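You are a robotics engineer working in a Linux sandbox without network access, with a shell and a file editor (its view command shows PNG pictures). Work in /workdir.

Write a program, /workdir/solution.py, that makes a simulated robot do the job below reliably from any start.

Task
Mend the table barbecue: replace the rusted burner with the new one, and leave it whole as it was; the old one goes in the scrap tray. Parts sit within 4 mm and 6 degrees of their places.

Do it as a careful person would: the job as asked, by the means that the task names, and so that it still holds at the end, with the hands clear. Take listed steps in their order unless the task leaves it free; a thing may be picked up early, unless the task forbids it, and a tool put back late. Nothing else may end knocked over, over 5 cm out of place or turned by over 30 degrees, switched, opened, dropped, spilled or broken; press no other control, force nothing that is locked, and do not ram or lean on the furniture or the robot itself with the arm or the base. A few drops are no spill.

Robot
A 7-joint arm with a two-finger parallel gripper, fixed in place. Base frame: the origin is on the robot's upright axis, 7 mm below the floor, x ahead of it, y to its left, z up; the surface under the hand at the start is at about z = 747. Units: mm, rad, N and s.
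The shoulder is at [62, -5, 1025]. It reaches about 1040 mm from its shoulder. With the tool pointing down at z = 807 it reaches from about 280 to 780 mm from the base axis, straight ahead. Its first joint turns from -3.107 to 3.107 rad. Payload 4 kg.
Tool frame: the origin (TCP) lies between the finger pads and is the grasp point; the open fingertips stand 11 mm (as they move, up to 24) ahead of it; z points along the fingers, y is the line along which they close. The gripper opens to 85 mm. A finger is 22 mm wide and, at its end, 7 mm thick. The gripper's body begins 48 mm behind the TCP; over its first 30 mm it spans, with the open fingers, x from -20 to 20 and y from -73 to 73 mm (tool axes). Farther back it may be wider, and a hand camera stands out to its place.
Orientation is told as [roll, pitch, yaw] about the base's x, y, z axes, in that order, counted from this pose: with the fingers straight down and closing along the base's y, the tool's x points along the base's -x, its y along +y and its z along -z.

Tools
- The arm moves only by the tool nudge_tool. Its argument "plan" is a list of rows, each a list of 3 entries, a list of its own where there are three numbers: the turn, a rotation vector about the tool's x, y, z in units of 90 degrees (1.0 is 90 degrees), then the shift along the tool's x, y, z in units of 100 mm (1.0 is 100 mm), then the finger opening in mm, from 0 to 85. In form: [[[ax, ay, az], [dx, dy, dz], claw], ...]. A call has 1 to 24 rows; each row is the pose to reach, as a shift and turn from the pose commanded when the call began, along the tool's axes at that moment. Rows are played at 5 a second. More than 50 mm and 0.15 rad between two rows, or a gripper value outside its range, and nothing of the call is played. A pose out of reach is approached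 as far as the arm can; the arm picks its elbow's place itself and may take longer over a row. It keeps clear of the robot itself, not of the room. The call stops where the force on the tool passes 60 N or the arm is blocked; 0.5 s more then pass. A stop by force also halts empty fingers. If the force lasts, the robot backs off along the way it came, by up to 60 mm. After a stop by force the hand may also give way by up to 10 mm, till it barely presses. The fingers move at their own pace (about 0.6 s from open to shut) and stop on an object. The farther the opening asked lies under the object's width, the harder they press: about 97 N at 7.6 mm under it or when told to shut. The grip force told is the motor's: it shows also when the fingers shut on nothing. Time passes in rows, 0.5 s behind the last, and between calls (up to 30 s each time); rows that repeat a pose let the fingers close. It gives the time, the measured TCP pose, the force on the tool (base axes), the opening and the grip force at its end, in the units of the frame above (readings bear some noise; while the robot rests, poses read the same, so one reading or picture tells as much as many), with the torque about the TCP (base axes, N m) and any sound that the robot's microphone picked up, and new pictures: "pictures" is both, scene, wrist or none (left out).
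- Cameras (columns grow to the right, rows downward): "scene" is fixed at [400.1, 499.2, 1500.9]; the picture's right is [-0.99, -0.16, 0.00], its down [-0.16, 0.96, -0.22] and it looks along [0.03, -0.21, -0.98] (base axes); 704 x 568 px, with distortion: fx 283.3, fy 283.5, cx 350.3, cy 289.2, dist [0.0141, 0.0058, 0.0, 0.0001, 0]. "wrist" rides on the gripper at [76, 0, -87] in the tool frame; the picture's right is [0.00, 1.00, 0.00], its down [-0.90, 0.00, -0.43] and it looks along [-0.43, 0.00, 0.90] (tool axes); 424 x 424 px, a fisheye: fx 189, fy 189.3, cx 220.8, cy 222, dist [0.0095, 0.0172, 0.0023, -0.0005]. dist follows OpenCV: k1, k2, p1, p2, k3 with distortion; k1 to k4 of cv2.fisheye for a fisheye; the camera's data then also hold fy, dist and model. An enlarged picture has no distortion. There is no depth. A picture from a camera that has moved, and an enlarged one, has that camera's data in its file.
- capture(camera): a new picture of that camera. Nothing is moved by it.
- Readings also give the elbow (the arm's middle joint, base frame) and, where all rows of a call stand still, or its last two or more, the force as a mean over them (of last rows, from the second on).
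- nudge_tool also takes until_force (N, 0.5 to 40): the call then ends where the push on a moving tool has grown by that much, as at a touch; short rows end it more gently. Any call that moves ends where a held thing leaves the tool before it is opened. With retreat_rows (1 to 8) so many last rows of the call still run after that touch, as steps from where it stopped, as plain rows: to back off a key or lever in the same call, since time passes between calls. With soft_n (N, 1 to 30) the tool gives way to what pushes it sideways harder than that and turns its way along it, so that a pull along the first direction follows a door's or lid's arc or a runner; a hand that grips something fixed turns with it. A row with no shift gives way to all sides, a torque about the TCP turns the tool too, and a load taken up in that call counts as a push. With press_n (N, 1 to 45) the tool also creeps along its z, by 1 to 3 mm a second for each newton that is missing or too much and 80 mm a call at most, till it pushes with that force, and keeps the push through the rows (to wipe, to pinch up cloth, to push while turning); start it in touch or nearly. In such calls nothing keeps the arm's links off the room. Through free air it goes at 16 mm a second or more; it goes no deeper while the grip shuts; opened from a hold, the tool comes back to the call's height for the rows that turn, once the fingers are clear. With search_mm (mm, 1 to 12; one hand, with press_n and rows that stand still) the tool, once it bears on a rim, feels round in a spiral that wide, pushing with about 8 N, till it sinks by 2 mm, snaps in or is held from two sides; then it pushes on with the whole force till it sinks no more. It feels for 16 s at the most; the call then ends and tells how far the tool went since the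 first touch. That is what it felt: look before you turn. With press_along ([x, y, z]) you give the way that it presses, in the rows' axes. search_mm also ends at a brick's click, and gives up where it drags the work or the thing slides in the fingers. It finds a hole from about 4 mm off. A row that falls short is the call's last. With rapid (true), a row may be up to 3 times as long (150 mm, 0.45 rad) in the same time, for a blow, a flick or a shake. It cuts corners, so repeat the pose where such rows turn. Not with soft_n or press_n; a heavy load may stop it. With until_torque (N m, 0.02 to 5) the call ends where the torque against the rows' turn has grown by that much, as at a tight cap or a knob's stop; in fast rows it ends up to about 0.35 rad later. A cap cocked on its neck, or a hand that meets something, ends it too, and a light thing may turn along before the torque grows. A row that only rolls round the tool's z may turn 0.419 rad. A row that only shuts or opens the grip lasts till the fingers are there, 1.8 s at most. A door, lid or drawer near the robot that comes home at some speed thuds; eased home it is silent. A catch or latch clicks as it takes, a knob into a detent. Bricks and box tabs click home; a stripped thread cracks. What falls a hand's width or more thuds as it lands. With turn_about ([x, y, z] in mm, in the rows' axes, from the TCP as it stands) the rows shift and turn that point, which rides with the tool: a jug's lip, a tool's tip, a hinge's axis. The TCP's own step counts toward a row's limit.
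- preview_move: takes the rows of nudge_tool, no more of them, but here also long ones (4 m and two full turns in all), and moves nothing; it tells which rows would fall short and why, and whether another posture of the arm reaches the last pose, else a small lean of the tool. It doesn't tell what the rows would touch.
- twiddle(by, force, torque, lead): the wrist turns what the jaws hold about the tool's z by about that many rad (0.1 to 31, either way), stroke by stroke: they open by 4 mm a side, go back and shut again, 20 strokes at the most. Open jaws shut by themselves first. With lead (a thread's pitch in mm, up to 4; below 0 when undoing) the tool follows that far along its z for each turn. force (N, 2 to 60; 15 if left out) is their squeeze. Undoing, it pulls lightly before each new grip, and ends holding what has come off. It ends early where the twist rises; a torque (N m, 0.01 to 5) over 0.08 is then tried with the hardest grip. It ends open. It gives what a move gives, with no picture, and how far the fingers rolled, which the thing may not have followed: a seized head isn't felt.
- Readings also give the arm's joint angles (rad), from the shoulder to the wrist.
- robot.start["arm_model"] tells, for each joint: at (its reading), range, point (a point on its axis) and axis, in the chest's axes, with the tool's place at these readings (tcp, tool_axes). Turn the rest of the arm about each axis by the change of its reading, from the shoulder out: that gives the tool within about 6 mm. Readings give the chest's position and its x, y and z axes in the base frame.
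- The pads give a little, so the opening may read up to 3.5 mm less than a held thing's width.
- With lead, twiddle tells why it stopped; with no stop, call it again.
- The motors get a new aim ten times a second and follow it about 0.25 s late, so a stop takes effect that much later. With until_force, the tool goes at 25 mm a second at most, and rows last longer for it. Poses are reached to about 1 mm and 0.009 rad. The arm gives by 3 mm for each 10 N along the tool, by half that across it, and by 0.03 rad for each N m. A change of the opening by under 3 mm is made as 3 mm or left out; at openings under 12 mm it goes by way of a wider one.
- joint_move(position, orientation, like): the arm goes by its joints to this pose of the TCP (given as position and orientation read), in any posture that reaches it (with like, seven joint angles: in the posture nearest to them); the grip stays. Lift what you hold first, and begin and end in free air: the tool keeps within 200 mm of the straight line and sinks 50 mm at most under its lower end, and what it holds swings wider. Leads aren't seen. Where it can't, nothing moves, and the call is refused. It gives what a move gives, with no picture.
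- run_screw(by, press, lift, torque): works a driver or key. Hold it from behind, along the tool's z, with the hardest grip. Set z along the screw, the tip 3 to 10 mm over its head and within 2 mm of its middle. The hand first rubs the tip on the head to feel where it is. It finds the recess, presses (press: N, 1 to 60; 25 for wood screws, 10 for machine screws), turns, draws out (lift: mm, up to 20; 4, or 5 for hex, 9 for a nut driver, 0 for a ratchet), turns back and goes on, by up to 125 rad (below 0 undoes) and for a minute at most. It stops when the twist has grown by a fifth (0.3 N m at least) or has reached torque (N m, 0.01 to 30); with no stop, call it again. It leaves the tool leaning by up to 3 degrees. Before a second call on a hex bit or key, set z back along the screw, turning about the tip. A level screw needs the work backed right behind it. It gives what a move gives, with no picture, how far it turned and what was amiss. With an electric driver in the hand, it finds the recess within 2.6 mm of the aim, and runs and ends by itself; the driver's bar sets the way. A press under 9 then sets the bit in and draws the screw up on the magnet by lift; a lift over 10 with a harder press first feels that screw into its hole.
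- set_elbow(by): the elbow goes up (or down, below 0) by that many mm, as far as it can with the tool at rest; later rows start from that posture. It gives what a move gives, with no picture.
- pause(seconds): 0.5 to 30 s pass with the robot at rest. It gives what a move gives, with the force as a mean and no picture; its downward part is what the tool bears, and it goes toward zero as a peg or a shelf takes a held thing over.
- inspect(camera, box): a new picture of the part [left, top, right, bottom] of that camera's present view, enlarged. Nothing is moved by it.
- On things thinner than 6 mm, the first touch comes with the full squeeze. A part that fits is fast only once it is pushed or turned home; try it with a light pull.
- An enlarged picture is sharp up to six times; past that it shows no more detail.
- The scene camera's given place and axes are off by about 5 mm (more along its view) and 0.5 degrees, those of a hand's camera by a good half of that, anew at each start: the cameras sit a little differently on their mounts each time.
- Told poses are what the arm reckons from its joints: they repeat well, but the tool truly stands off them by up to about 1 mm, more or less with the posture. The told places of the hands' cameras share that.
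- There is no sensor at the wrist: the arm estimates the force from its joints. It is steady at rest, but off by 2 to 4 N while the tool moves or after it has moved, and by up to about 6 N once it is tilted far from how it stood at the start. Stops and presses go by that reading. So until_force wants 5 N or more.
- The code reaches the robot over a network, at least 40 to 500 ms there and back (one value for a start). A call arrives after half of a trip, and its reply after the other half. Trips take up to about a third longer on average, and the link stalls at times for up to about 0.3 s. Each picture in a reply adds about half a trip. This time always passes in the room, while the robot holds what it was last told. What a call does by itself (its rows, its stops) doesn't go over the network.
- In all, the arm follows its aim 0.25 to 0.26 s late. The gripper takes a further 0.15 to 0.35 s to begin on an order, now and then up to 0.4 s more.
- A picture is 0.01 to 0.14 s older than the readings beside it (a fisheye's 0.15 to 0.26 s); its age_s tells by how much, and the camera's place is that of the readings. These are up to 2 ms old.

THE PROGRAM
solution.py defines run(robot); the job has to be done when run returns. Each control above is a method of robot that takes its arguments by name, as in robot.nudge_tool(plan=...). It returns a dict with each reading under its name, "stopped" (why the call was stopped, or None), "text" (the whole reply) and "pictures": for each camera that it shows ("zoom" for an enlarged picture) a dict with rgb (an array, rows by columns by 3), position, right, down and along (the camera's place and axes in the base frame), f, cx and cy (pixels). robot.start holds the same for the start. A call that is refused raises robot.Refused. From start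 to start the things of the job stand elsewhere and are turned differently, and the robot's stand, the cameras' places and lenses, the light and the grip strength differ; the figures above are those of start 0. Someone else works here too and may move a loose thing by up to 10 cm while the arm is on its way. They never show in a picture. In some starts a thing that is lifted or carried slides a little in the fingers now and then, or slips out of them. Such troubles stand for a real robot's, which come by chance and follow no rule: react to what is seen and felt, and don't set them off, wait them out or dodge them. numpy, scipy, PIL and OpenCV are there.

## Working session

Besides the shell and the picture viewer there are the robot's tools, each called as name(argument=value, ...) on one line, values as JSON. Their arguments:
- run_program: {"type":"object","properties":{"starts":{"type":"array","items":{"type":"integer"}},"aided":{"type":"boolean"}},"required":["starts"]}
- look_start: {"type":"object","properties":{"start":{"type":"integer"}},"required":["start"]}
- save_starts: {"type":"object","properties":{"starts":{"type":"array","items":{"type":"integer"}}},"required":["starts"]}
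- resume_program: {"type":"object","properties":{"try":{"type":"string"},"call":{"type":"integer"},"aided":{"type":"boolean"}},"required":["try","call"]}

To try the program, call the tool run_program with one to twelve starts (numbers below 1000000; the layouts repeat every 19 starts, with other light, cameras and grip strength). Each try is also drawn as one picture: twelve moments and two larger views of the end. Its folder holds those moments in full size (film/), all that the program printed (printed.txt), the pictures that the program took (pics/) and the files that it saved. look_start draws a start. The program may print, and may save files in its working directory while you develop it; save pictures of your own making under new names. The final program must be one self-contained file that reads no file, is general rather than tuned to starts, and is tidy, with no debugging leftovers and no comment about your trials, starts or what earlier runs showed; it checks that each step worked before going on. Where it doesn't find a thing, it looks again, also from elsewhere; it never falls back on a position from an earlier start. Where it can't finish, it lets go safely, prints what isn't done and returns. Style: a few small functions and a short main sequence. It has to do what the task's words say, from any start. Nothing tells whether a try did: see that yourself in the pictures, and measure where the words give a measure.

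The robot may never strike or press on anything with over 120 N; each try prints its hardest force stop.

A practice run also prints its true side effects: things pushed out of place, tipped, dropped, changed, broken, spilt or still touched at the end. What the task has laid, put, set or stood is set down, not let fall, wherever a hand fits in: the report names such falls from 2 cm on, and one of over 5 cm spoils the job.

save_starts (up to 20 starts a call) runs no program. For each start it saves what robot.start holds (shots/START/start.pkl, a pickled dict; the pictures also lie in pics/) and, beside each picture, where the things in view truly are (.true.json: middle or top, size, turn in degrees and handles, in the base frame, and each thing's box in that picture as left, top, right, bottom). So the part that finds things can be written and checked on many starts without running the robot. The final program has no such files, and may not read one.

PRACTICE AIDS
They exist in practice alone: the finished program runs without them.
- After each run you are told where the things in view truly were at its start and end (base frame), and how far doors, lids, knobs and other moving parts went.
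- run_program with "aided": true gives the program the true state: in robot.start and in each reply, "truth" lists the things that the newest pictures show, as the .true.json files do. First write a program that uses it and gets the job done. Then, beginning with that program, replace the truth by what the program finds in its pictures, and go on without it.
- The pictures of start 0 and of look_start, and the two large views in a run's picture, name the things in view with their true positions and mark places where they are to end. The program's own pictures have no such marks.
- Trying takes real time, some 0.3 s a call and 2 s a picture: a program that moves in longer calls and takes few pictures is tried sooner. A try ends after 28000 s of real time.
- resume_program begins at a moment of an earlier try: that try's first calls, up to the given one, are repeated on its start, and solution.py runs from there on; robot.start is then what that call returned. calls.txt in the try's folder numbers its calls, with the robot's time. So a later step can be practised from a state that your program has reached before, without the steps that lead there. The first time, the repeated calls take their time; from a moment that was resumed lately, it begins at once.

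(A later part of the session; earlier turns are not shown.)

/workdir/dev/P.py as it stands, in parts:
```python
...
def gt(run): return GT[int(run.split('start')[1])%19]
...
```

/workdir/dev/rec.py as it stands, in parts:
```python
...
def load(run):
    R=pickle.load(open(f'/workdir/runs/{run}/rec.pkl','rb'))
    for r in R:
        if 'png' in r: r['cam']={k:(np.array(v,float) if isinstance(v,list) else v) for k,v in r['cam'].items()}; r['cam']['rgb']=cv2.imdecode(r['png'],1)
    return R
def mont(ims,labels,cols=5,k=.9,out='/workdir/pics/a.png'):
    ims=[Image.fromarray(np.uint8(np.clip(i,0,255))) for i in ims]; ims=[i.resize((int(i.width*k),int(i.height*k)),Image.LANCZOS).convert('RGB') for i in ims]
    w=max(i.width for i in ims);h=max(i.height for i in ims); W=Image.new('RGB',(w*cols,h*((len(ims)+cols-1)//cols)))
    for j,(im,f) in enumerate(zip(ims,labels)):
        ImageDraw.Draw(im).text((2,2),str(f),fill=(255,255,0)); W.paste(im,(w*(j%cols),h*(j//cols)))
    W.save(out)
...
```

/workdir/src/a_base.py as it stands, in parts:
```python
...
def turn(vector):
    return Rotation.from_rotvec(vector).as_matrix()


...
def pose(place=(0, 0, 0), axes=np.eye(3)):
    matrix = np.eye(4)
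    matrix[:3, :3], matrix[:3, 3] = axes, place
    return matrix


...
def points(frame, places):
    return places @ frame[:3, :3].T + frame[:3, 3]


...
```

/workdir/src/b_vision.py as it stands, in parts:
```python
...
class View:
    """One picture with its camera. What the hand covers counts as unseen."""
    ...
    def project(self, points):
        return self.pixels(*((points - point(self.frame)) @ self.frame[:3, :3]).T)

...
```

View /workdir/pics/a.png

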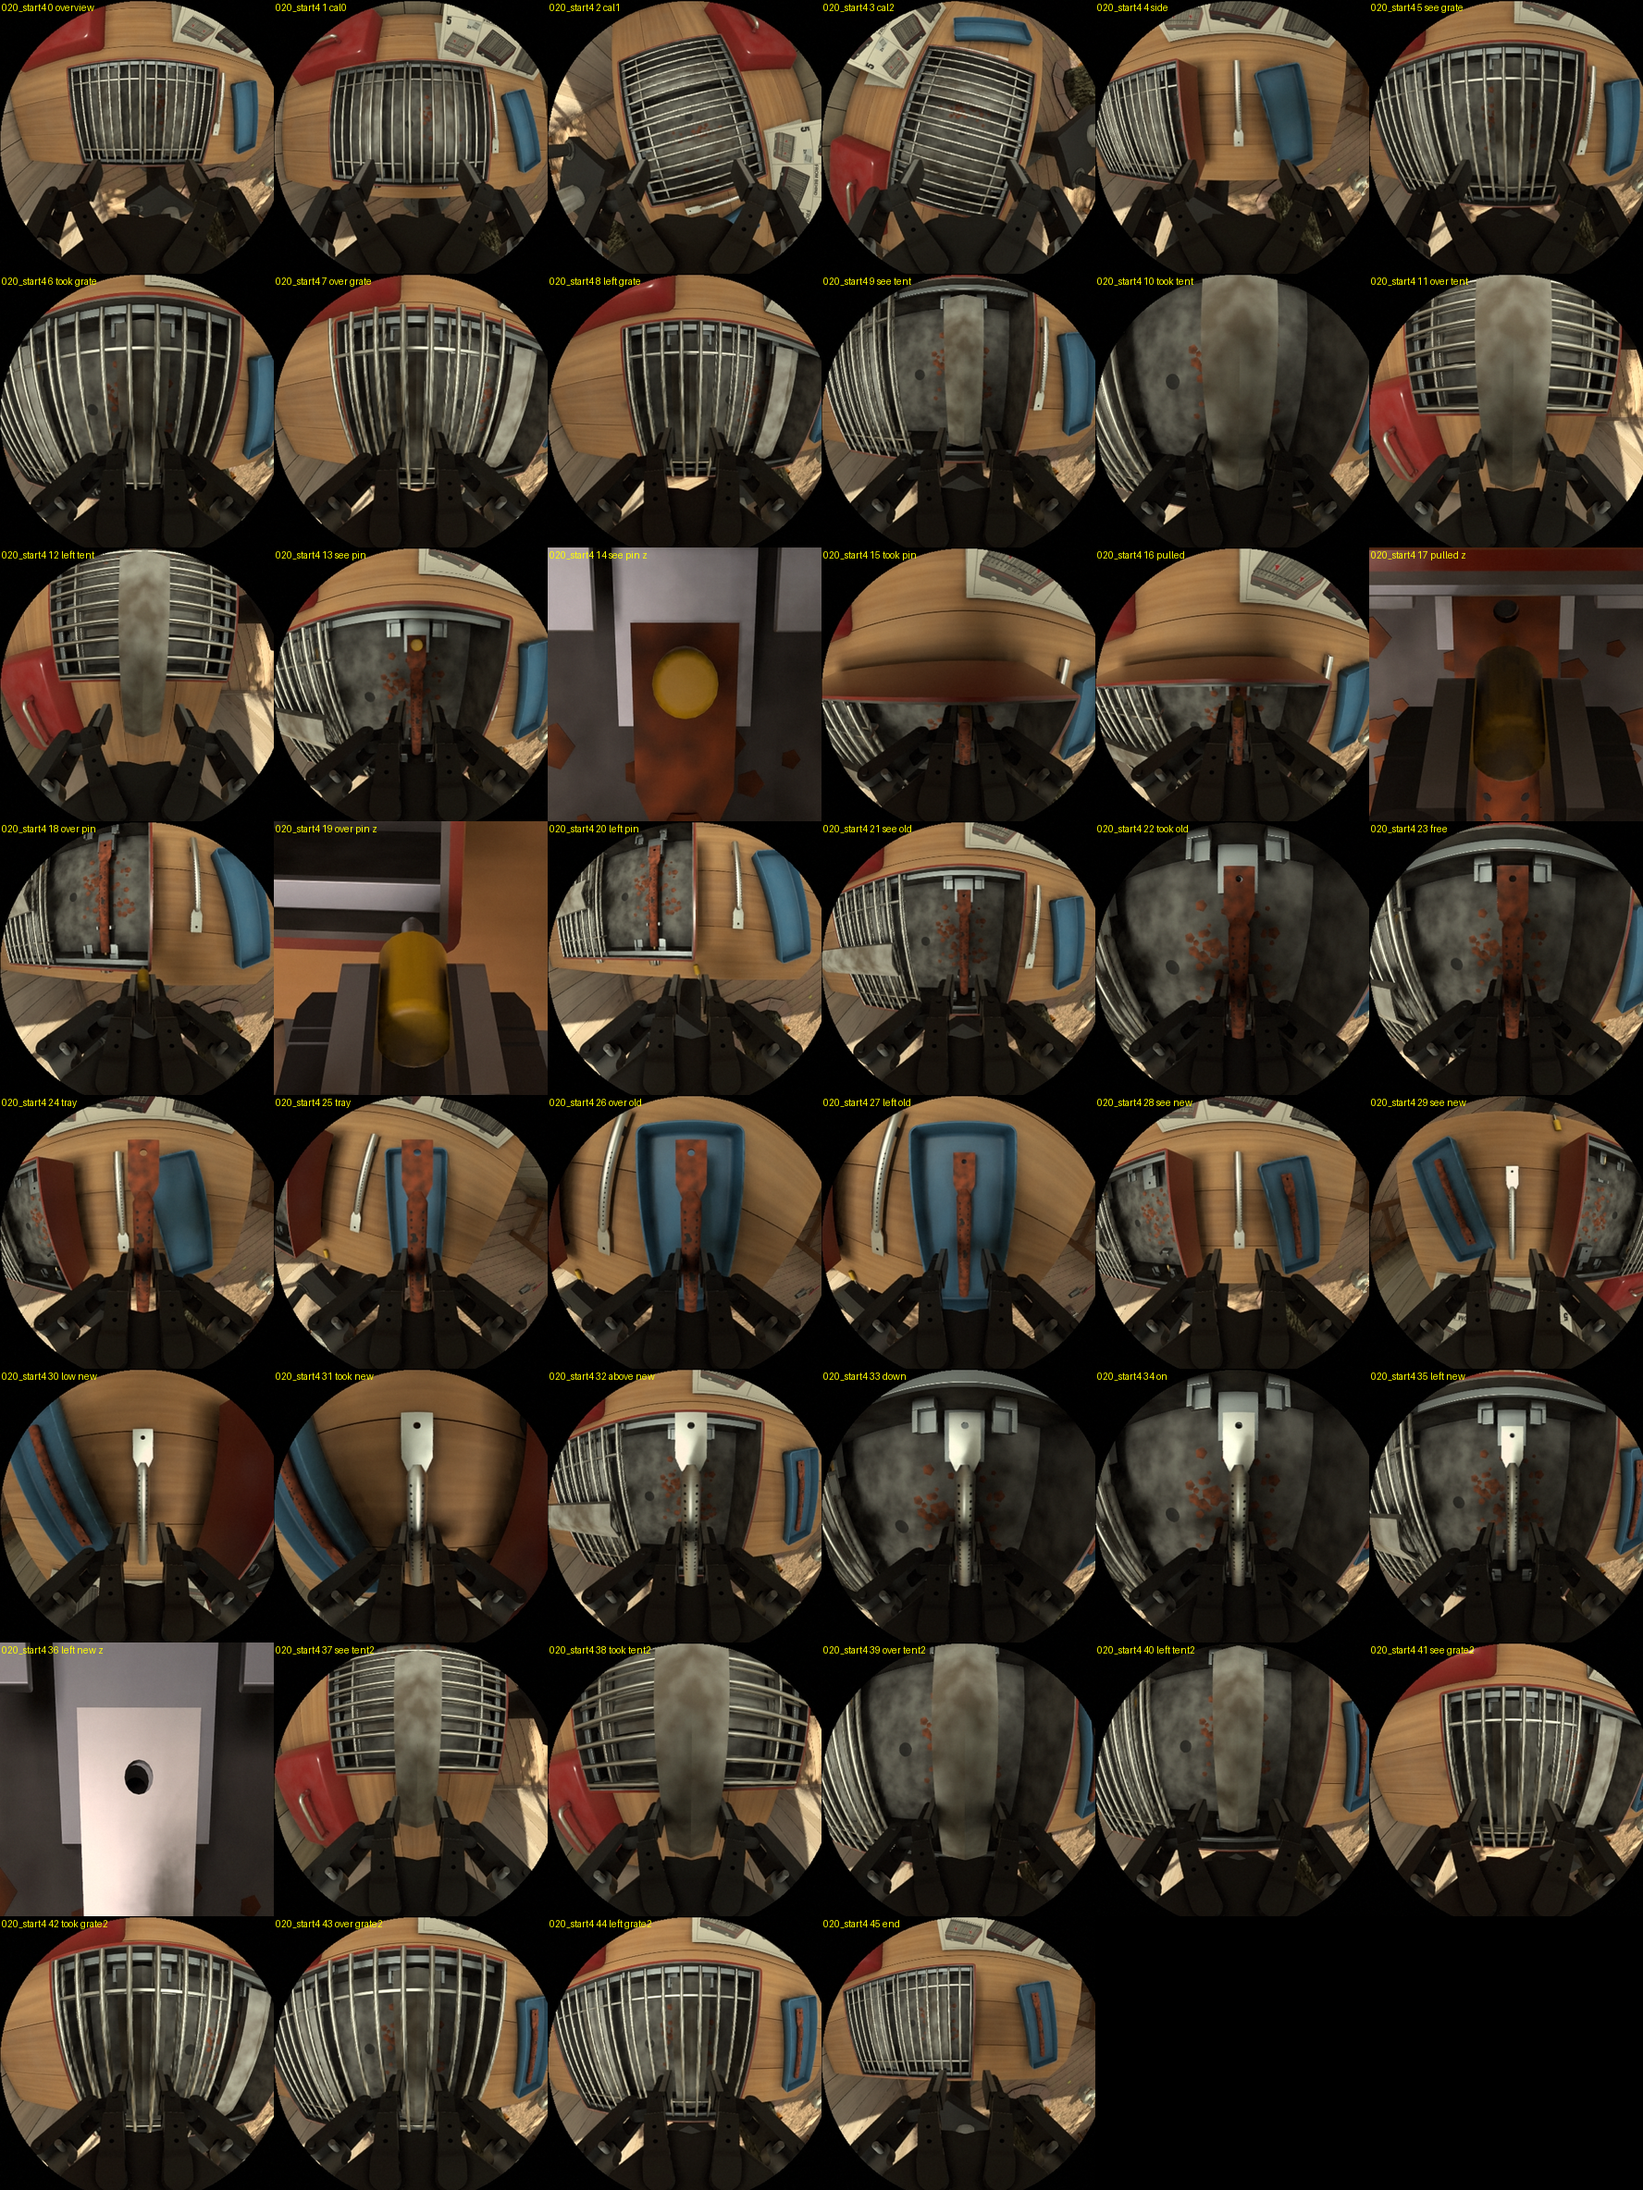

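```bash
cd /workdir && cat >> dev/P.py <<'E'
CAL=pickle.load(open('/workdir/dev/cal.pkl','rb'))
_L={}
def recs(run):
    if run not in _L: _L[run]=load(run)
    return _L[run]
def vw(run,r):
    white,T,M=CAL[run]; return View(r['cam'],white,M,r['opening'] if r['cam'].get('model')=='fisheye' else None,pose(r['at'],r['axes']))
def get(run,tag): return [r for r in recs(run) if r['tag']==tag]
def tpose(run,t,off=(0,0,0)):
    s=norm(gt(run)[:3,0]); return pose(t['centre'],turn([0,0,np.radians(t['yaw'])])*s)@pose(off)
def tr(r,name,p=None):
    ts=[t for t in r['truth'] if t['name']==name]
    return min(ts,key=lambda t:norm(np.array(t['centre'])-(r['at'] if p is None else p))) if ts else None
def ortho(v,T,x0,x1,y0,y1,k=4):
    xs,ys=np.meshgrid(np.arange(x0,x1,1/k),np.arange(y1,y0,-1/k)); P=points(T,np.c_[xs.ravel(),ys.ravel(),0*xs.ravel()]); u,w=v.project(P)
    return cv2.remap(v.rgb,u.reshape(xs.shape),w.reshape(xs.shape),cv2.INTER_CUBIC)
E
cat > dev/t.py <<'E'
from P import *
ims=[]
for run,tag in (('020_start4','low new'),('020_start4','above new'),('020_start8','low new'),('020_start9','left new'),('020_start4','over old'),('020_start9','see old')):
    r=get(run,tag)[-1]; v=vw(run,r); t=tr(r,'rusted burner' if 'old' in tag else 'burner'); T=tpose(run,t); print(t)
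    im=ortho(v,T,-30,30,-130,130).copy()
    for y in range(-120,130,10): cv2.line(im,(0,(130-y)*4),(10 if y%50 else 30,(130-y)*4),(0,255,0))
    ims.append(im)
r=get('020_start4','see grate')[0]; v=vw('020_start4',r); im=ortho(v,CAL['020_start4'][1]@pose((89.9,0,-17.9)),-30,30,-130,130).copy()
for y in range(-120,130,10): cv2.line(im,(0,(130-y)*4),(10 if y%50 else 30,(130-y)*4),(0,255,0))
ims.append(im)
mont(ims,range(7),7,1)
E
python3 dev/t.py
```

```text
{'name': 'burner', 'centre': [550.0, 337.0, 755.0], 'size': [25.0, 223.0, 18.0], 'yaw': 136.0, 'tilt': 0, 'foot_top_z': [746.0, 765.0]}
{'name': 'burner', 'centre': [401.0, 446.0, 906.0], 'size': [25.0, 223.0, 18.0], 'yaw': -45.0, 'tilt': 0, 'foot_top_z': [897.0, 915.0]}
{'name': 'burner', 'centre': [455.0, 275.0, 755.0], 'size': [26.0, 234.0, 19.0], 'yaw': 139.0, 'tilt': 0, 'foot_top_z': [746.0, 765.0]}
{'name': 'burner', 'centre': [551.0, -282.0, 807.0], 'size': [28.0, 247.0, 20.0], 'yaw': -131.0, 'tilt': 0, 'foot_top_z': [796.0, 817.0]}
{'name': 'rusted burner', 'centre': [622.0, 216.0, 803.0], 'size': [25.0, 223.0, 18.0], 'yaw': -26.0, 'tilt': 0, 'foot_top_z': [794.0, 812.0]}
{'name': 'rusted burner', 'centre': [553.0, -283.0, 807.0], 'size': [28.0, 247.0, 20.0], 'yaw': -131.0, 'tilt': 0, 'foot_top_z': [796.0, 817.0]}
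```

View /workdir/pics/a.png

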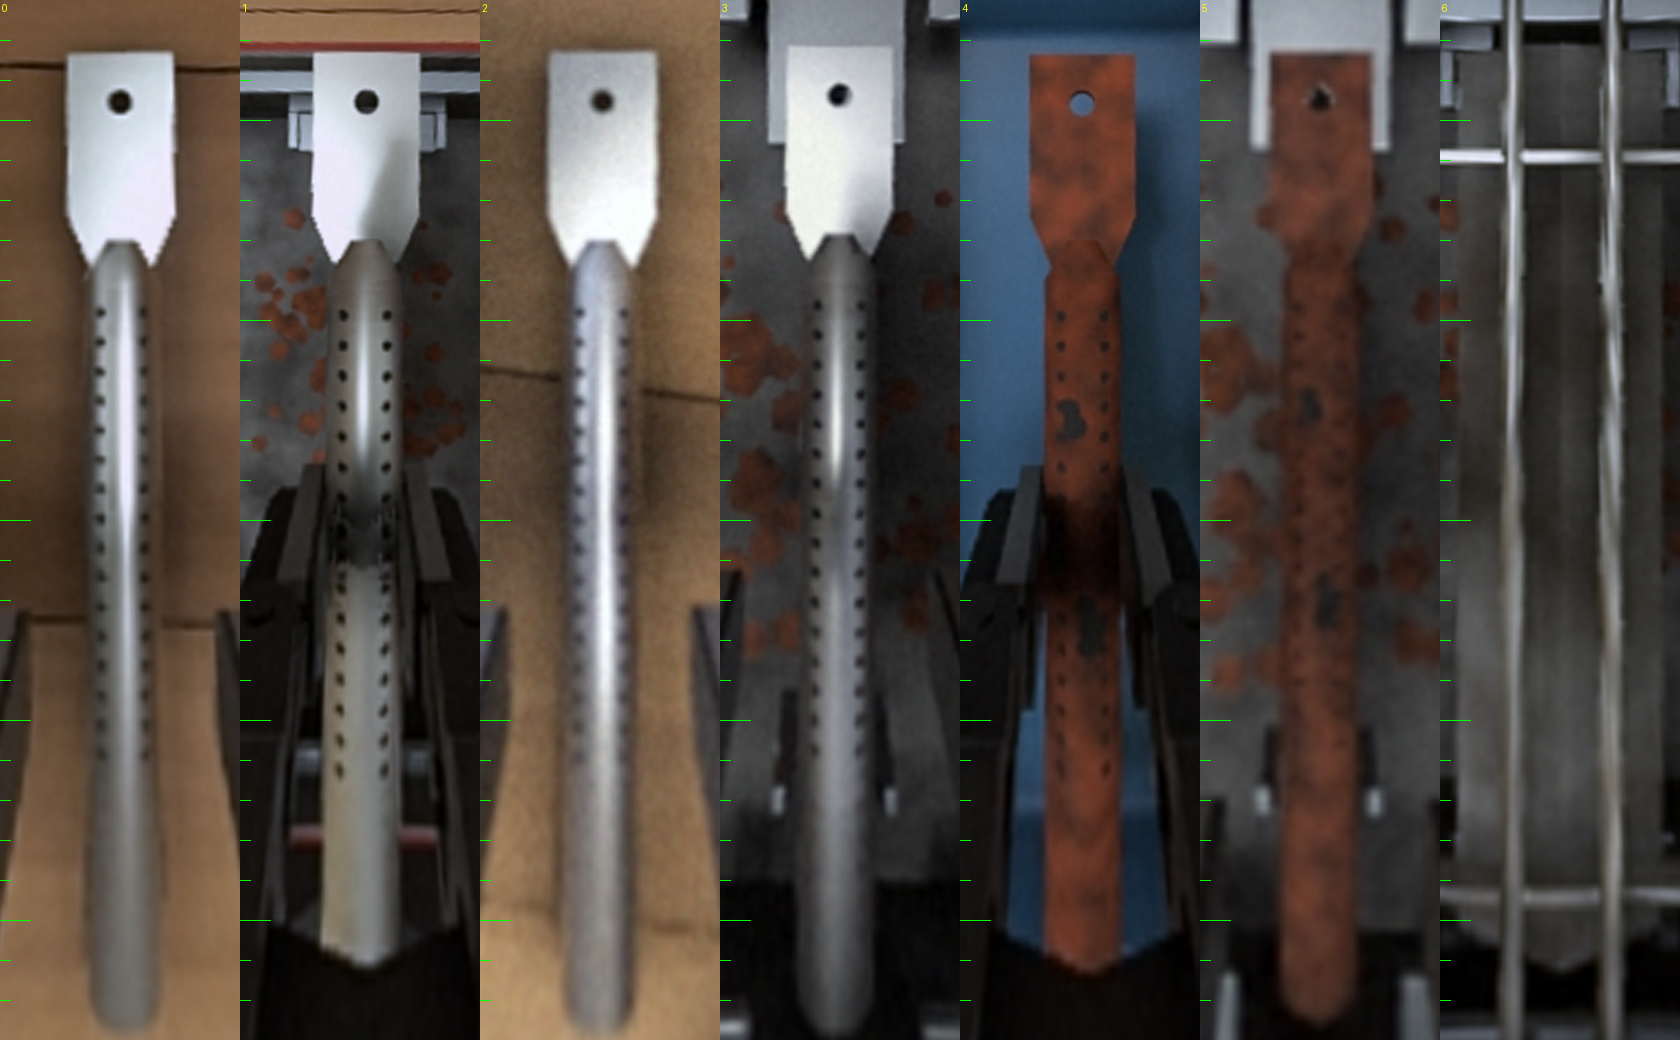

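```bash
cd /workdir && ls runs | tr '\n' ' '; grep -h -B3 -A6 "^SLIP" runs/*/log.txt | cut -c1-170 | head -90; python3 - <<'E'
import json,glob
for i in range(19):
    T=json.load(open(f'/workdir/shots/{i}/pics/000_scene.true.json'))
    T=T if isinstance(T,list) else T.get('things',T)
    print(i,[(t['tilt']) for t in T if 'burner' in t['name']],end='; ')
E
```

```text
002_start10 003_start10 004_start10 005_start10 006_start10 007_start10 008_start10 009_start10 010_start10 011_start10 012_start10 013_start10 014_start0 014_start2 015_start2 016_start2 017_start2 018_start0 018_start2 019_start0 019_start1 019_start3 019_start5 019_start7 019_start9 020_start1 020_start11 020_start12 020_start3 020_start4 020_start6 020_start8 020_start9 021_start13 021_start14 021_start2 021_start6 free 118.8 [ 91.   1. -18.] F [-2.  2. -2.] M [-0.2 -0.4 -0. ] o 17.6  inhand [-0.  1. 16.] tilt 0 yaw 0 B [ 92.   1. -35.]
STOP 120.9 stopped in row 4: the held thing left the tool; the commanded pose is 
slipped 120.9 [90.  1. 55.] F [-1. -0. -2.] M [ 0.1 -0.3  0.1] o 0.0 S inhand [  2.   9. 114.] tilt 8 yaw -7 B [100.   3. -69.]
SLIP old_out [90.  1. 77.] (array([100.,   3., -69.]), 8, -7)
see old 127.5 [90. -8. 84.] F [-1. -0. -2.] M [-0.  -0.1 -0. ] o 40.0  inhand [ 10.  10. 141.] tilt 8 yaw -7 B [100.   3. -69.]
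at old 131.5 [100.   3. -52.] F [-1. -0.  0.] M [-0.  -0.3  0.1] o 36.1  
took old 132.9 [100.   3. -52.] F [-2. -1. -1.] M [ 0.1 -0.1 -0. ] o 17.6  inhand [ 0.  2. 15.] tilt 0 yaw -8 B [102.   3. -69.]
free 136.3 [ 90.   1. -18.] F [-2.  0. -2.] M [ 0.  -0.3  0. ] o 17.6  inhand [ 1.  1. 16.] tilt 5 yaw 0 B [ 91.   2. -35.]
tray [ 419.  -12. -111.] -33.0
tray [ 419.  -12. -111.] -33.0
--
took grate2 182.8 [-89.   1.  18.] F [-2. -0.  2.] M [-0.2 -0.4 -0. ] o 28.4  inhand [-0.  0. 20.] tilt 0 yaw 0 B [-89.   0.  -2.]
STOP 184.9 stopped in row 4: the held thing left the tool; the commanded pose is 
slipped 184.9 [ 7. -1. 50.] F [-0. -1.  1.] M [0.1 0.  0.1] o 0.0 S inhand [  1. -54.  53.] tilt 0 yaw 0 B [-47.   1.  -2.]
SLIP grate_in [ 8. -0. 70.] (array([-47.,   1.,  -2.]), 0, 0)
see grate2 189.9 [-87.   0.  60.] F [ 0. -0.  1.] M [ 0.1  0.1 -0.1] o 40.0  inhand [ 1. 40. 62.] tilt 0 yaw 0 B [-47.   1.  -2.]
MOVED grate2 [-47.   1.  -2.] 0
see grate2 190.9 [-48.   1.  61.] F [-1. -0.  2.] M [-0.1 -0.1  0.1] o 40.0  inhand [ 0.  1. 63.] tilt 0 yaw 0 B [-47.   1.  -2.]
at grate2 193.7 [-48.   1.  18.] F [-1.  1.  3.] M [-0.2 -0.2  0.2] o 40.0  
took grate2 194.9 [-48.   1.  17.] F [1. 0. 2.] M [-0.1 -0.1  0.2] o 28.4  inhand [-0. -0. 20.] tilt 0 yaw 0 B [-48.   0.  -2.]
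over grate2 199.2 [90. -0. 21.] F [-1.  1. -4.] M [-0.3  0.   0. ] o 28.4  inhand [-1. -0. 20.] tilt 0 yaw 0 B [90. -1.  2.]
--
took new 209.5 [ 262.   59. -102.] F [1. 1. 1.] M [-0.   0.1  0.2] o 0.0  inhand [-88. -43.  17.] tilt 0 yaw -2 B [ 210.  -25. -119.]
[0.136, 0.728, 0.401, 1.871, -0.457, 0.637, 0.41]
slipped 209.5 [ 262.   59. -102.] F [1. 1. 1.] M [-0.   0.1  0.2] o 0.0  inhand [-88. -43.  17.] tilt 0 yaw -2 B [ 210.  -25. -119.]
SLIP new_in [262.  60. -81.] (array([ 210.,  -25., -119.]), 0, -2)
new [ 210.  -25. -119.] -95.0 0
new [ 210.  -25. -119.] -95.0 0
drag 28 29 21 2.7
over drag 231.9 [232.  14. -66.] F [2. 1. 0.] M [0.2 0.2 0.1] o 23.9  inhand [-40.   0.  56.] tilt 0 yaw -2 B [ 210.  -25. -119.]
at drag 235.7 [ 219.   14. -100.] F [-1.  0.  2.] M [-0.  -0.2  0.1] o 23.9 S 
took drag 238.5 [ 219.   15. -100.] F [0. 1. 1.] M [ 0.  -0.   0.1] o 20.3  inhand [-40.   0.  20.] tilt 0 yaw -2 B [ 210.  -25. -119.]
--
at tent2 196.7 [-176.   -4.   20.] F [1. 0. 7.] M [0.1 0.1 0.2] o 70.7  
STOP 198.6 stopped in row 1: the held thing left the tool; the commanded pose is 
slipped 198.6 [-178.   -4.   24.] F [ 0. -1.  0.] M [0.2 0.2 0.1] o 56.2 S inhand [44.  0.  9.] tilt 0 yaw -81 B [-134.    3.   14.]
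SLIP tent_in [-178.   -4.   43.] (array([-134.,    3.,   14.]), 0, -81)
see tent2 204.8 [-178.   -6.   68.] F [-0.  0. -2.] M [-0.   0.2 -0.1] o 56.2  inhand [44. -1.  9.] tilt 0 yaw -85 B [-134.   -2.   58.]
at tent2 208.4 [-183.   -8.   51.] F [ 0. -0.  1.] M [0.1 0.3 0.1] o 70.3  
took tent2 209.9 [-183.   -8.   50.] F [ 1. -0.  1.] M [0.1 0.3 0.2] o 0.0  inhand [42.  3. 36.] tilt 0 yaw -75 B [-141.   -6.   14.]
slipped 209.9 [-183.   -8.   50.] F [ 1. -0.  1.] M [0.1 0.3 0.2] o 0.0  inhand [42.  3. 36.] tilt 0 yaw -75 B [-141.   -6.   14.]
SLIP tent_in [-182.  -10.   70.] (array([-141.,   -6.,   14.]), 0, -75)
see tent2 216.5 [-183.  -10.   70.] F [-0.  0.  1.] M [0.1 0.2 0.2] o 40.0  inhand [42.  4. 55.] tilt 0 yaw -74 B [-141.  -10.   14.]
at tent2 219.7 [-190.  -29.   20.] F [ 2. -2.  9.] M [-0.2  0.1  0. ] o 70.3  
took tent2 221.6 [-191.  -31.   24.] F [ 2. -3. 13.] M [-0.2 -0.1 -0.1] o 56.2  inhand [54. -1.  9.] tilt 1 yaw -71 B [-140.  -13.   14.]
over tent2 228.5 [ 93. -54. -18.] F [-0.  0. -0.] M [-0.   0.1  0.1] o 56.2  inhand [54. -1.  8.] tilt 1 yaw 2 B [ 92.  -0. -26.]
SLID tent2 [-3. -2.  0.] 1
put tent2 230.7 [ 92. -52. -20.] F [ 0. -0. -0.] M [0.2 0.2 0.3] o 56.2 S 
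0 [0, 0]; 1 [0, 0]; 2 [0]; 3 [0]; 4 [0]; 5 [0]; 6 [0]; 7 [0, 0]; 8 [0]; 9 [0, 0]; 10 [0, 0]; 11 [0, 0]; 12 [0, 0]; 13 [0]; 14 [0, 0]; 15 [0]; 16 [0]; 17 [0, 0]; 18 [0]; 
```

```bash
cd /workdir && cat runs/020_start4/log.txt | cut -c1-150; cat runs/021_start6/log.txt | cut -c1-170
```

```text
cal [ 21. -73. 119.] [ 0.5 -0.4 -0.1] [1.332, 0.293, 0.239, 1.82, 0.096, 0.658, -0.4]
cal [ 92. -18. 118.] [0.1 0.1 0. ] [0.524, 0.569, -0.276, 1.401, -0.284, 1.115, 1.45]
cal [-52. -19. 118.] [-0.3  0.1  0.1] [1.621, 0.826, 0.625, 0.991, -0.03, 1.484, -1.669]
see grate 24.9 [90.  0. 55.] F [ 2. -1. -1.] M [0.3 0.2 0. ] o 85.2  inhand [-0. -0. 67.] tilt 0 yaw 0 B [ 90.  -0. -16.]
at grate 28.5 [90. -0.  6.] F [ 0. -0.  2.] M [0.  0.1 0.2] o 38.0  
took grate 29.8 [90. -0.  6.] F [ 1. -1.  1.] M [0.1 0.4 0.3] o 27.2  inhand [-0. -0. 20.] tilt 0 yaw 0 B [ 90.  -0. -16.]
over grate 33.9 [-89.  -1.  36.] F [ 1. -0. -2.] M [-0.   0.2  0.1] o 27.2  inhand [-0.  0. 20.] tilt 0 yaw 0 B [-88.  -1.  15.]
put grate 35.6 [-88.   0.  19.] F [ 1. -0. -1.] M [0.1 0.2 0.2] o 27.2  
left grate 38.1 [-88.  -0.  65.] F [ 0. -1. -1.] M [ 0.1 -0.   0.1] o 38.4  inhand [ 1. -1. 64.] tilt 0 yaw 0 B [-88.   0.  -2.]
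see tent 40.0 [ 90. -58.  55.] F [ 0. -1. -2.] M [0.  0.  0.1] o 38.4  inhand [55. -0. 86.] tilt 0 yaw 0 B [ 90.  -0. -36.]
at tent 43.5 [ 90. -58. -34.] F [ 1. -1.  0.] M [0.2 0.1 0.3] o 66.4  
took tent 44.8 [ 90. -57. -34.] F [ 0. -1.  2.] M [0.1 0.1 0.2] o 53.6  inhand [55. -0.  1.] tilt 0 yaw 0 B [ 89.   1. -36.]
over tent 50.7 [-200.    0.   36.] F [ 1. -1.  0.] M [0.2 0.2 0.2] o 53.6  inhand [55.  0.  1.] tilt 0 yaw -90 B [-142.    0.   35.]
put tent 52.3 [-200.    1.   16.] F [ 1. -2.  1.] M [0.4 0.2 0.1] o 53.6  
left tent 54.9 [-199.    0.   64.] F [ 0. -1. -0.] M [0.2 0.1 0.1] o 66.4  inhand [55.  0. 47.] tilt 0 yaw -91 B [-142.    0.   15.]
see pin 60.6 [90. 29. 10.] F [-0.  1.  0.] M [-0.   0.   0.2] o 23.2  inhand [64. -1. 70.] tilt 0 yaw 0 B [ 89.  97. -63.]
at pin 64.5 [ 90.  92. -32.] F [1. 1. 0.] M [-0.   0.2  0.2] o 23.2  
took pin 65.8 [ 90.  92. -32.] F [1. 0. 0.] M [0.  0.1 0.2] o 13.2  inhand [ 4. -0. 29.] tilt 0 yaw 0 B [ 89.  97. -63.]
wiggle 73.8 [90. 91. 52.] F [ 0. -2.  0.] M [ 0.4 -0.   0.1] o 13.2  
pin wiggles 1
pulled 75.6 [90. 92. -1.] F [ 1.  0. -0.] M [-0.1  0.1  0.1] o 13.2  inhand [ 4. -0. 29.] tilt 0 yaw 0 B [ 90.  96. -31.]
[0.956, 0.965, 0.161, 0.89, -0.136, 1.299, -0.045]
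over pin 80.3 [ 176. -135.   60.] F [ 0. -2.  1.] M [ 0.3 -0.   0.3] o 13.2  inhand [ 5.  0. 29.] tilt 7 yaw 1 B [ 174. -127.   30.]
pin low 81.8 [ 176. -135.   41.] F [ 1. -1.  1.] M [0.2 0.  0. ] o 13.2  
pin out 82.8 [ 179. -138.   41.] F [-0.  1.  0.] M [0.  0.1 0.1] o 13.2  
pin down 84.2 [ 179. -138.   38.] F [-0.  0.  6.] M [0.1 0.2 0.1] o 13.2  
relaxed 84.9 [ 179. -138.   38.] F [-0.  2.  0.] M [0.2 0.2 0.1] o 13.2  
left pin 87.6 [ 183. -142.   86.] F [ 1. -0. -1.] M [0.1 0.1 0.1] o 22.8  inhand [-80.  19. 190.] tilt 90 yaw 15 B [ 185. -208. -122.]
parked 90
see old 89.4 [89. -8. 84.] F [1. 0. 1.] M [-0.   0.1  0.1] o 22.4  inhand [  0.   0. 145.] tilt 0 yaw 0 B [ 90.  -8. -68.]
at old 92.7 [ 91.  -8. -51.] F [ 1. -1.  1.] M [0.2 0.1 0.3] o 36.4  
took old 93.8 [ 91.  -9. -51.] F [ 1. -1.  1.] M [0.3 0.1 0.3] o 18.0  inhand [ 0. -0. 16.] tilt 0 yaw 0 B [ 90.  -8. -68.]
slid 95.5 [ 90.  11. -51.] F [ 1. -3.  2.] M [ 0.2 -0.   0.2] o 18.0  
free 98.0 [ 90.   1. -20.] F [ 1.  0. -2.] M [0.1 0.1 0.1] o 18.0  inhand [ 0. -0. 17.] tilt 0 yaw 0 B [ 90.   1. -38.]
tray [ 425.   -5. -110.] -26.0
tray [ 425.   -5. -110.] -26.0
over old 110.3 [425.  -5. -52.] F [ 1. -0. -1.] M [0.2 0.2 0.1] o 18.0  inhand [ 0. -0. 17.] tilt 0 yaw 19 B [425.  -5. -69.]
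put old 113.3 [425.  -5. -98.] F [-0. -1.  4.] M [0.3 0.  0.2] o 18.0  
left old 116.0 [425.  -5. -52.] F [-0.  1. -0.] M [-0.1 -0.1  0.1] o 36.0  inhand [ 0. -1. 61.] tilt 0 yaw 19 B [ 425.   -5. -116.]
new [ 281.   31. -120.] 136.0 0
new [ 281.   31. -120.] 136.0 0
low new 131.0 [280.  30. -41.] F [-1. -1.  1.] M [ 0.2 -0.1  0.2] o 30.0  inhand [-1. -0. 75.] tilt 0 yaw -179 B [ 281.   31. -120.]
at new 133.8 [ 281.   30. -103.] F [ 1. -1.  1.] M [0.2 0.  0.2] o 30.0  
took new 135.0 [ 280.   31. -103.] F [-0. -1.  7.] M [-0.1  0.1  0.2] o 18.0  inhand [ 0. -1. 15.] tilt 0 yaw -179 B [ 281.   31. -119.]
[0.965, 1.054, 0.763, 1.279, -0.744, 1.094, -2.468]
above new 145.3 [90.  0. 56.] F [ 0.  0. -2.] M [ 0.1 -0.   0.1] o 18.0  inhand [ 0. -1. 16.] tilt 0 yaw 0 B [89.  1. 39.]
in 148.8 [ 90.   0. -20.] F [ 1. -1. -1.] M [0.2 0.1 0.2] o 18.0  
down 151.6 [ 91.  11. -51.] F [-0. -1.  0.] M [ 0.3 -0.1  0.2] o 18.0  inhand [ 0. -0. 16.] tilt 0 yaw 0 B [ 90.  11. -68.]
on 153.3 [ 90.  -9. -51.] F [-0. -0. -2.] M [ 0.1 -0.   0.2] o 18.0  inhand [ 1. -0. 15.] tilt 0 yaw 0 B [ 90.  -8. -67.]
left new 156.0 [91. -9. -4.] F [ 2. -0. -2.] M [0.  0.3 0.1] o 36.0  inhand [ 0. -0. 61.] tilt 0 yaw 0 B [ 90.  -8. -68.]
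see tent2 161.1 [-200.    1.   75.] F [ 2. -1. -1.] M [0.2 0.4 0.1] o 36.0  inhand [56.  1. 57.] tilt 0 yaw -91 B [-142.    0.   15.]
at tent2 164.4 [-200.    2.   16.] F [ 2. -0.  1.] M [0.  0.2 0.2] o 66.8  
took tent2 166.0 [-200.    2.   18.] F [ 1. -2.  2.] M [0.2 0.1 0.1] o 53.6  inhand [55. -0.  3.] tilt 0 yaw -91 B [-143.    1.   15.]
over tent2 173.5 [ 90. -57. -13.] F [ 0. -0.  2.] M [0.6 0.  0.4] o 53.6  inhand [55.  0. 10.] tilt 6 yaw 0 B [ 90.   1. -23.]
put tent2 175.2 [ 90. -57. -31.] F [ 1. -2.  6.] M [0.6 0.3 0.3] o 53.6  
left tent2 178.0 [ 90. -58.  13.] F [-0.  0.  0.] M [0.  0.1 0.2] o 66.4  inhand [56.  1. 46.] tilt 0 yaw 0 B [ 90.   1. -36.]
see grate2 181.0 [-88.  -0.  58.] F [ 1. -2. -1.] M [0.5 0.  0.3] o 66.4  inhand [ 1. -0. 57.] tilt 0 yaw 0 B [-88.   0.  -2.]
at grate2 184.3 [-88.   0.  19.] F [ 1. -1.  2.] M [0.2 0.2 0.3] o 38.4  
took grate2 186.4 [-88.  -0.  18.] F [ 1. -2. -1.] M [0.3 0.2 0.2] o 27.2  inhand [ 0.  0. 19.] tilt 0 yaw 0 B [-88.   0.  -2.]
over grate2 191.5 [90.  0. 24.] F [ 0. -0. -2.] M [-0.   0.1  0.3] o 27.2  inhand [ 0.  0. 20.] tilt 0 yaw 0 B [90.  1.  3.]
put grate2 193.5 [90.  1. 11.] F [ 0. -0. -3.] M [0.  0.1 0.1] o 27.2 S 
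left grate2 195.9 [90.  1. 59.] F [-1.  1. -1.] M [0.  0.  0.2] o 38.4  inhand [ 1. -0. 70.] tilt 0 yaw 0 B [ 90.   1. -16.]
cal [ 20. -67. 110.] [-0.1 -0.   0.2] [1.112, 0.18, 0.187, 1.953, 0.401, 0.81, -1.197]
cal [ 86. -17. 108.] [-0.2 -0.  -0.3] [-0.215, 0.248, -0.576, 1.922, -0.288, 0.798, 1.129]
cal [-46. -17. 109.] [0.1 0.  0.2] [1.028, 0.707, 0.192, 1.11, 0.204, 1.581, -2.21]
see grate 23.8 [89.  1. 55.] F [ 0.  1. -1.] M [0.1 0.2 0.1] o 85.3  inhand [-1.  0. 73.] tilt 0 yaw 0 B [ 90.  -0. -16.]
at grate 27.2 [90. -0.  3.] F [0. 1. 0.] M [-0.1  0.1 -0.2] o 41.6  
took grate 28.5 [90. -0.  4.] F [-0.  1.  2.] M [-0.2 -0.3 -0.2] o 29.6  inhand [ 0. -1. 20.] tilt 0 yaw 0 B [ 89.  -0. -16.]
over grate 33.1 [-87.  -0.  34.] F [-0.  2. -1.] M [-0.4  0.1  0.2] o 29.6  inhand [-1. -2. 21.] tilt 0 yaw 0 B [-89.  -1.  14.]
put grate 34.8 [-88.   1.  16.] F [-1.  0. -0.] M [-0.2 -0.4  0.1] o 29.6  
left grate 37.2 [-88.   0.  60.] F [-0. -0. -0.] M [-0.   0.2 -0.2] o 41.1  inhand [ 0. -2. 65.] tilt 0 yaw -1 B [-90.   0.  -3.]
see tent 39.5 [ 90. -58.  55.] F [-0.  1.  0.] M [-0.2  0.1 -0.1] o 41.1  inhand [60.  0. 94.] tilt 0 yaw 0 B [ 90.  -0. -36.]
at tent 43.0 [ 90. -58. -36.] F [-0. -1. -0.] M [ 0.2 -0.1 -0.1] o 73.3  
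took tent 44.7 [ 90. -58. -36.] F [-1. -1.  0.] M [ 0.3 -0.  -0.1] o 58.5  inhand [60. -1.  0.] tilt 0 yaw 0 B [ 89.  -0. -36.]
over tent 51.0 [-200.    0.   32.] F [-1. -1.  2.] M [ 0.2  0.1 -0.2] o 58.5  inhand [58.  0. -1.] tilt 0 yaw -90 B [-144.    0.   33.]
put tent 52.7 [-200.    0.   14.] F [-0.  2. -3.] M [-0.3  0.  -0.1] o 58.5  
left tent 55.2 [-200.    0.   59.] F [-1.  1.  1.] M [-0.1 -0.3 -0.1] o 72.3  inhand [58.  1. 46.] tilt 0 yaw -91 B [-144.   -1.   14.]
see pin 62.5 [89. 17. 22.] F [ 2.  3. -1.] M [-0.2  0.4 -0.2] o 24.4  inhand [ -4.   1. 120.] tilt 0 yaw 0 B [ 90.  97. -63.]
[0.85, 0.415, 0.01, 2.372, 1.916, 0.597, -2.67] [176.0, 124.1, 1410.2]
at pin 65.7 [ 90.  79. -40.] F [ 0.  1. -1.] M [-0.1  0.1 -0.2] o 24.4  
took pin 66.9 [ 91.  80. -39.] F [3. 1. 2.] M [-0.   0.2 -0.1] o 14.3  inhand [-5. -1. 30.] tilt 1 yaw 0 B [ 90.  97. -63.]
wiggle 71.9 [ 90.  80. -34.] F [  2.   3. -10.] M [-0.6  0.3 -0.2] o 14.3  
wiggle 76.9 [91. 79. 38.] F [1. 1. 1.] M [-0.4  0.  -0.2] o 14.3  
pin wiggles 2
pulled 78.7 [ 90.  79. -11.] F [1. 1. 0.] M [-0.2  0.2 -0.2] o 14.3  inhand [-6. -2. 30.] tilt 1 yaw 0 B [ 88.  95. -36.]
[1.218, 0.524, -0.333, 1.894, 1.14, 1.11, -0.272] [137.1, 193.9, 1390.2]
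[1.108, 0.794, -0.475, 1.403, 1.309, 1.04, 1.321] [198.0, 264.1, 1321.9]
over pin 94.4 [-294.  -76.  -90.] F [ 1.  1. -0.] M [-0.   0.3 -0.2] o 14.3  inhand [-5.  2. 30.] tilt 90 yaw -159 B [-304.  -53. -107.]
[1.18, 1.044, -0.332, 1.484, 1.564, 0.892, 0.935] [203.0, 333.1, 1238.8]
pin down 96.3 [-295.  -76. -105.] F [0. 2. 3.] M [-0.4  0.1 -0.1] o 14.3  
left pin 99.6 [-295.  -76.  -76.] F [ 0.  2. -1.] M [-0.   0.1 -0.3] o 23.9  inhand [15.  1. 51.] tilt 90 yaw -159 B [-304.  -53. -122.]
left pin 100.9 [-287.  -96.    1.] F [-0.  2. -2.] M [-0.1 -0.1 -0.3] o 23.9  inhand [ 57.   1. 123.] tilt 90 yaw -159 B [-304.  -53. -122.]
{'name': 'burner pin', 'centre': [399.0, 613.0, 747.0], 'size': [15.0, 15.0, 46.0], 'yaw': 110.0, 'tilt': 90, 'foot_top_z': [738.0, 756.0]}
at pin2 115.0 [-296.  -73. -106.] F [2. 2. 1.] M [-0.3  0.2 -0. ] o 23.9 S 
took pin2 116.9 [-296.  -74. -105.] F [2. 3. 1.] M [-0.2  0.2 -0.1] o 14.3  inhand [-4.  2. 29.] tilt 90 yaw -160 B [-305.  -53. -122.]
above 127.4 [ 90.  79. -11.] F [ 2.  1. -1.] M [0.2 0.2 0.1] o 14.3  inhand [-4. -2. 29.] tilt 0 yaw -5 B [ 88.  96. -34.]
probe 130.6 [ 91.  78. -29.] F [3. 0. 4.] M [-0.2  0.3  0.2] o 14.3  
wiggle 135.6 [ 91.  80. -42.] F [ 2. -1. 16.] M [-0.   0.  -0.2] o 14.3  
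wiggle 140.7 [ 91.  80. -43.] F [ 1. -1. 16.] M [ 0.3  0.1 -0.3] o 14.3  
wiggle 145.6 [ 91.  80. -43.] F [ 0. -1. 17.] M [ 0.2  0.  -0.2] o 14.3  
wiggle 150.6 [ 91.  80. -44.] F [ 1.  1. 18.] M [-0.1  0.1 -0. ] o 14.3  
probes 1 wiggles 4
pinned 150.6 [ 91.  80. -44.] F [ 1.  1. 18.] M [-0.1  0.1 -0. ] o 14.3  inhand [-2. -2. 27.] tilt 0 yaw -9 B [ 89.  97. -63.]
OFF 154.4 [  0.2  -0.3 -10.2] [-0. -0. -0.] [0.557, 0.571, -0.297, 2.342, 2.032, 0.771, -2.719] t: 154.4
position: [486.8, 203.1, 860.3]
orientation: [0.002, 0.782, 3.124]
contact_force: [1.6, -0.4, 0.3]
moment: [0.19, 0.18, -0.26]
opening: 23.9

left pin2 154.4 [ 91.  39. -12.] F [0. 2. 0.] M [-0.2  0.2 -0.3] o 23.9  inhand [ 5. -2. 79.] tilt 0 yaw -9 B [ 89.  96. -63.]
```

```bash
cd /workdir && python3 dev/rec.py 021_start6,021_start2 "see pin,took pin,pulled,pulled z,left pin,took pin2,above,above z,pinned,left pin2" 6 .72
```

```text
(no output)
```

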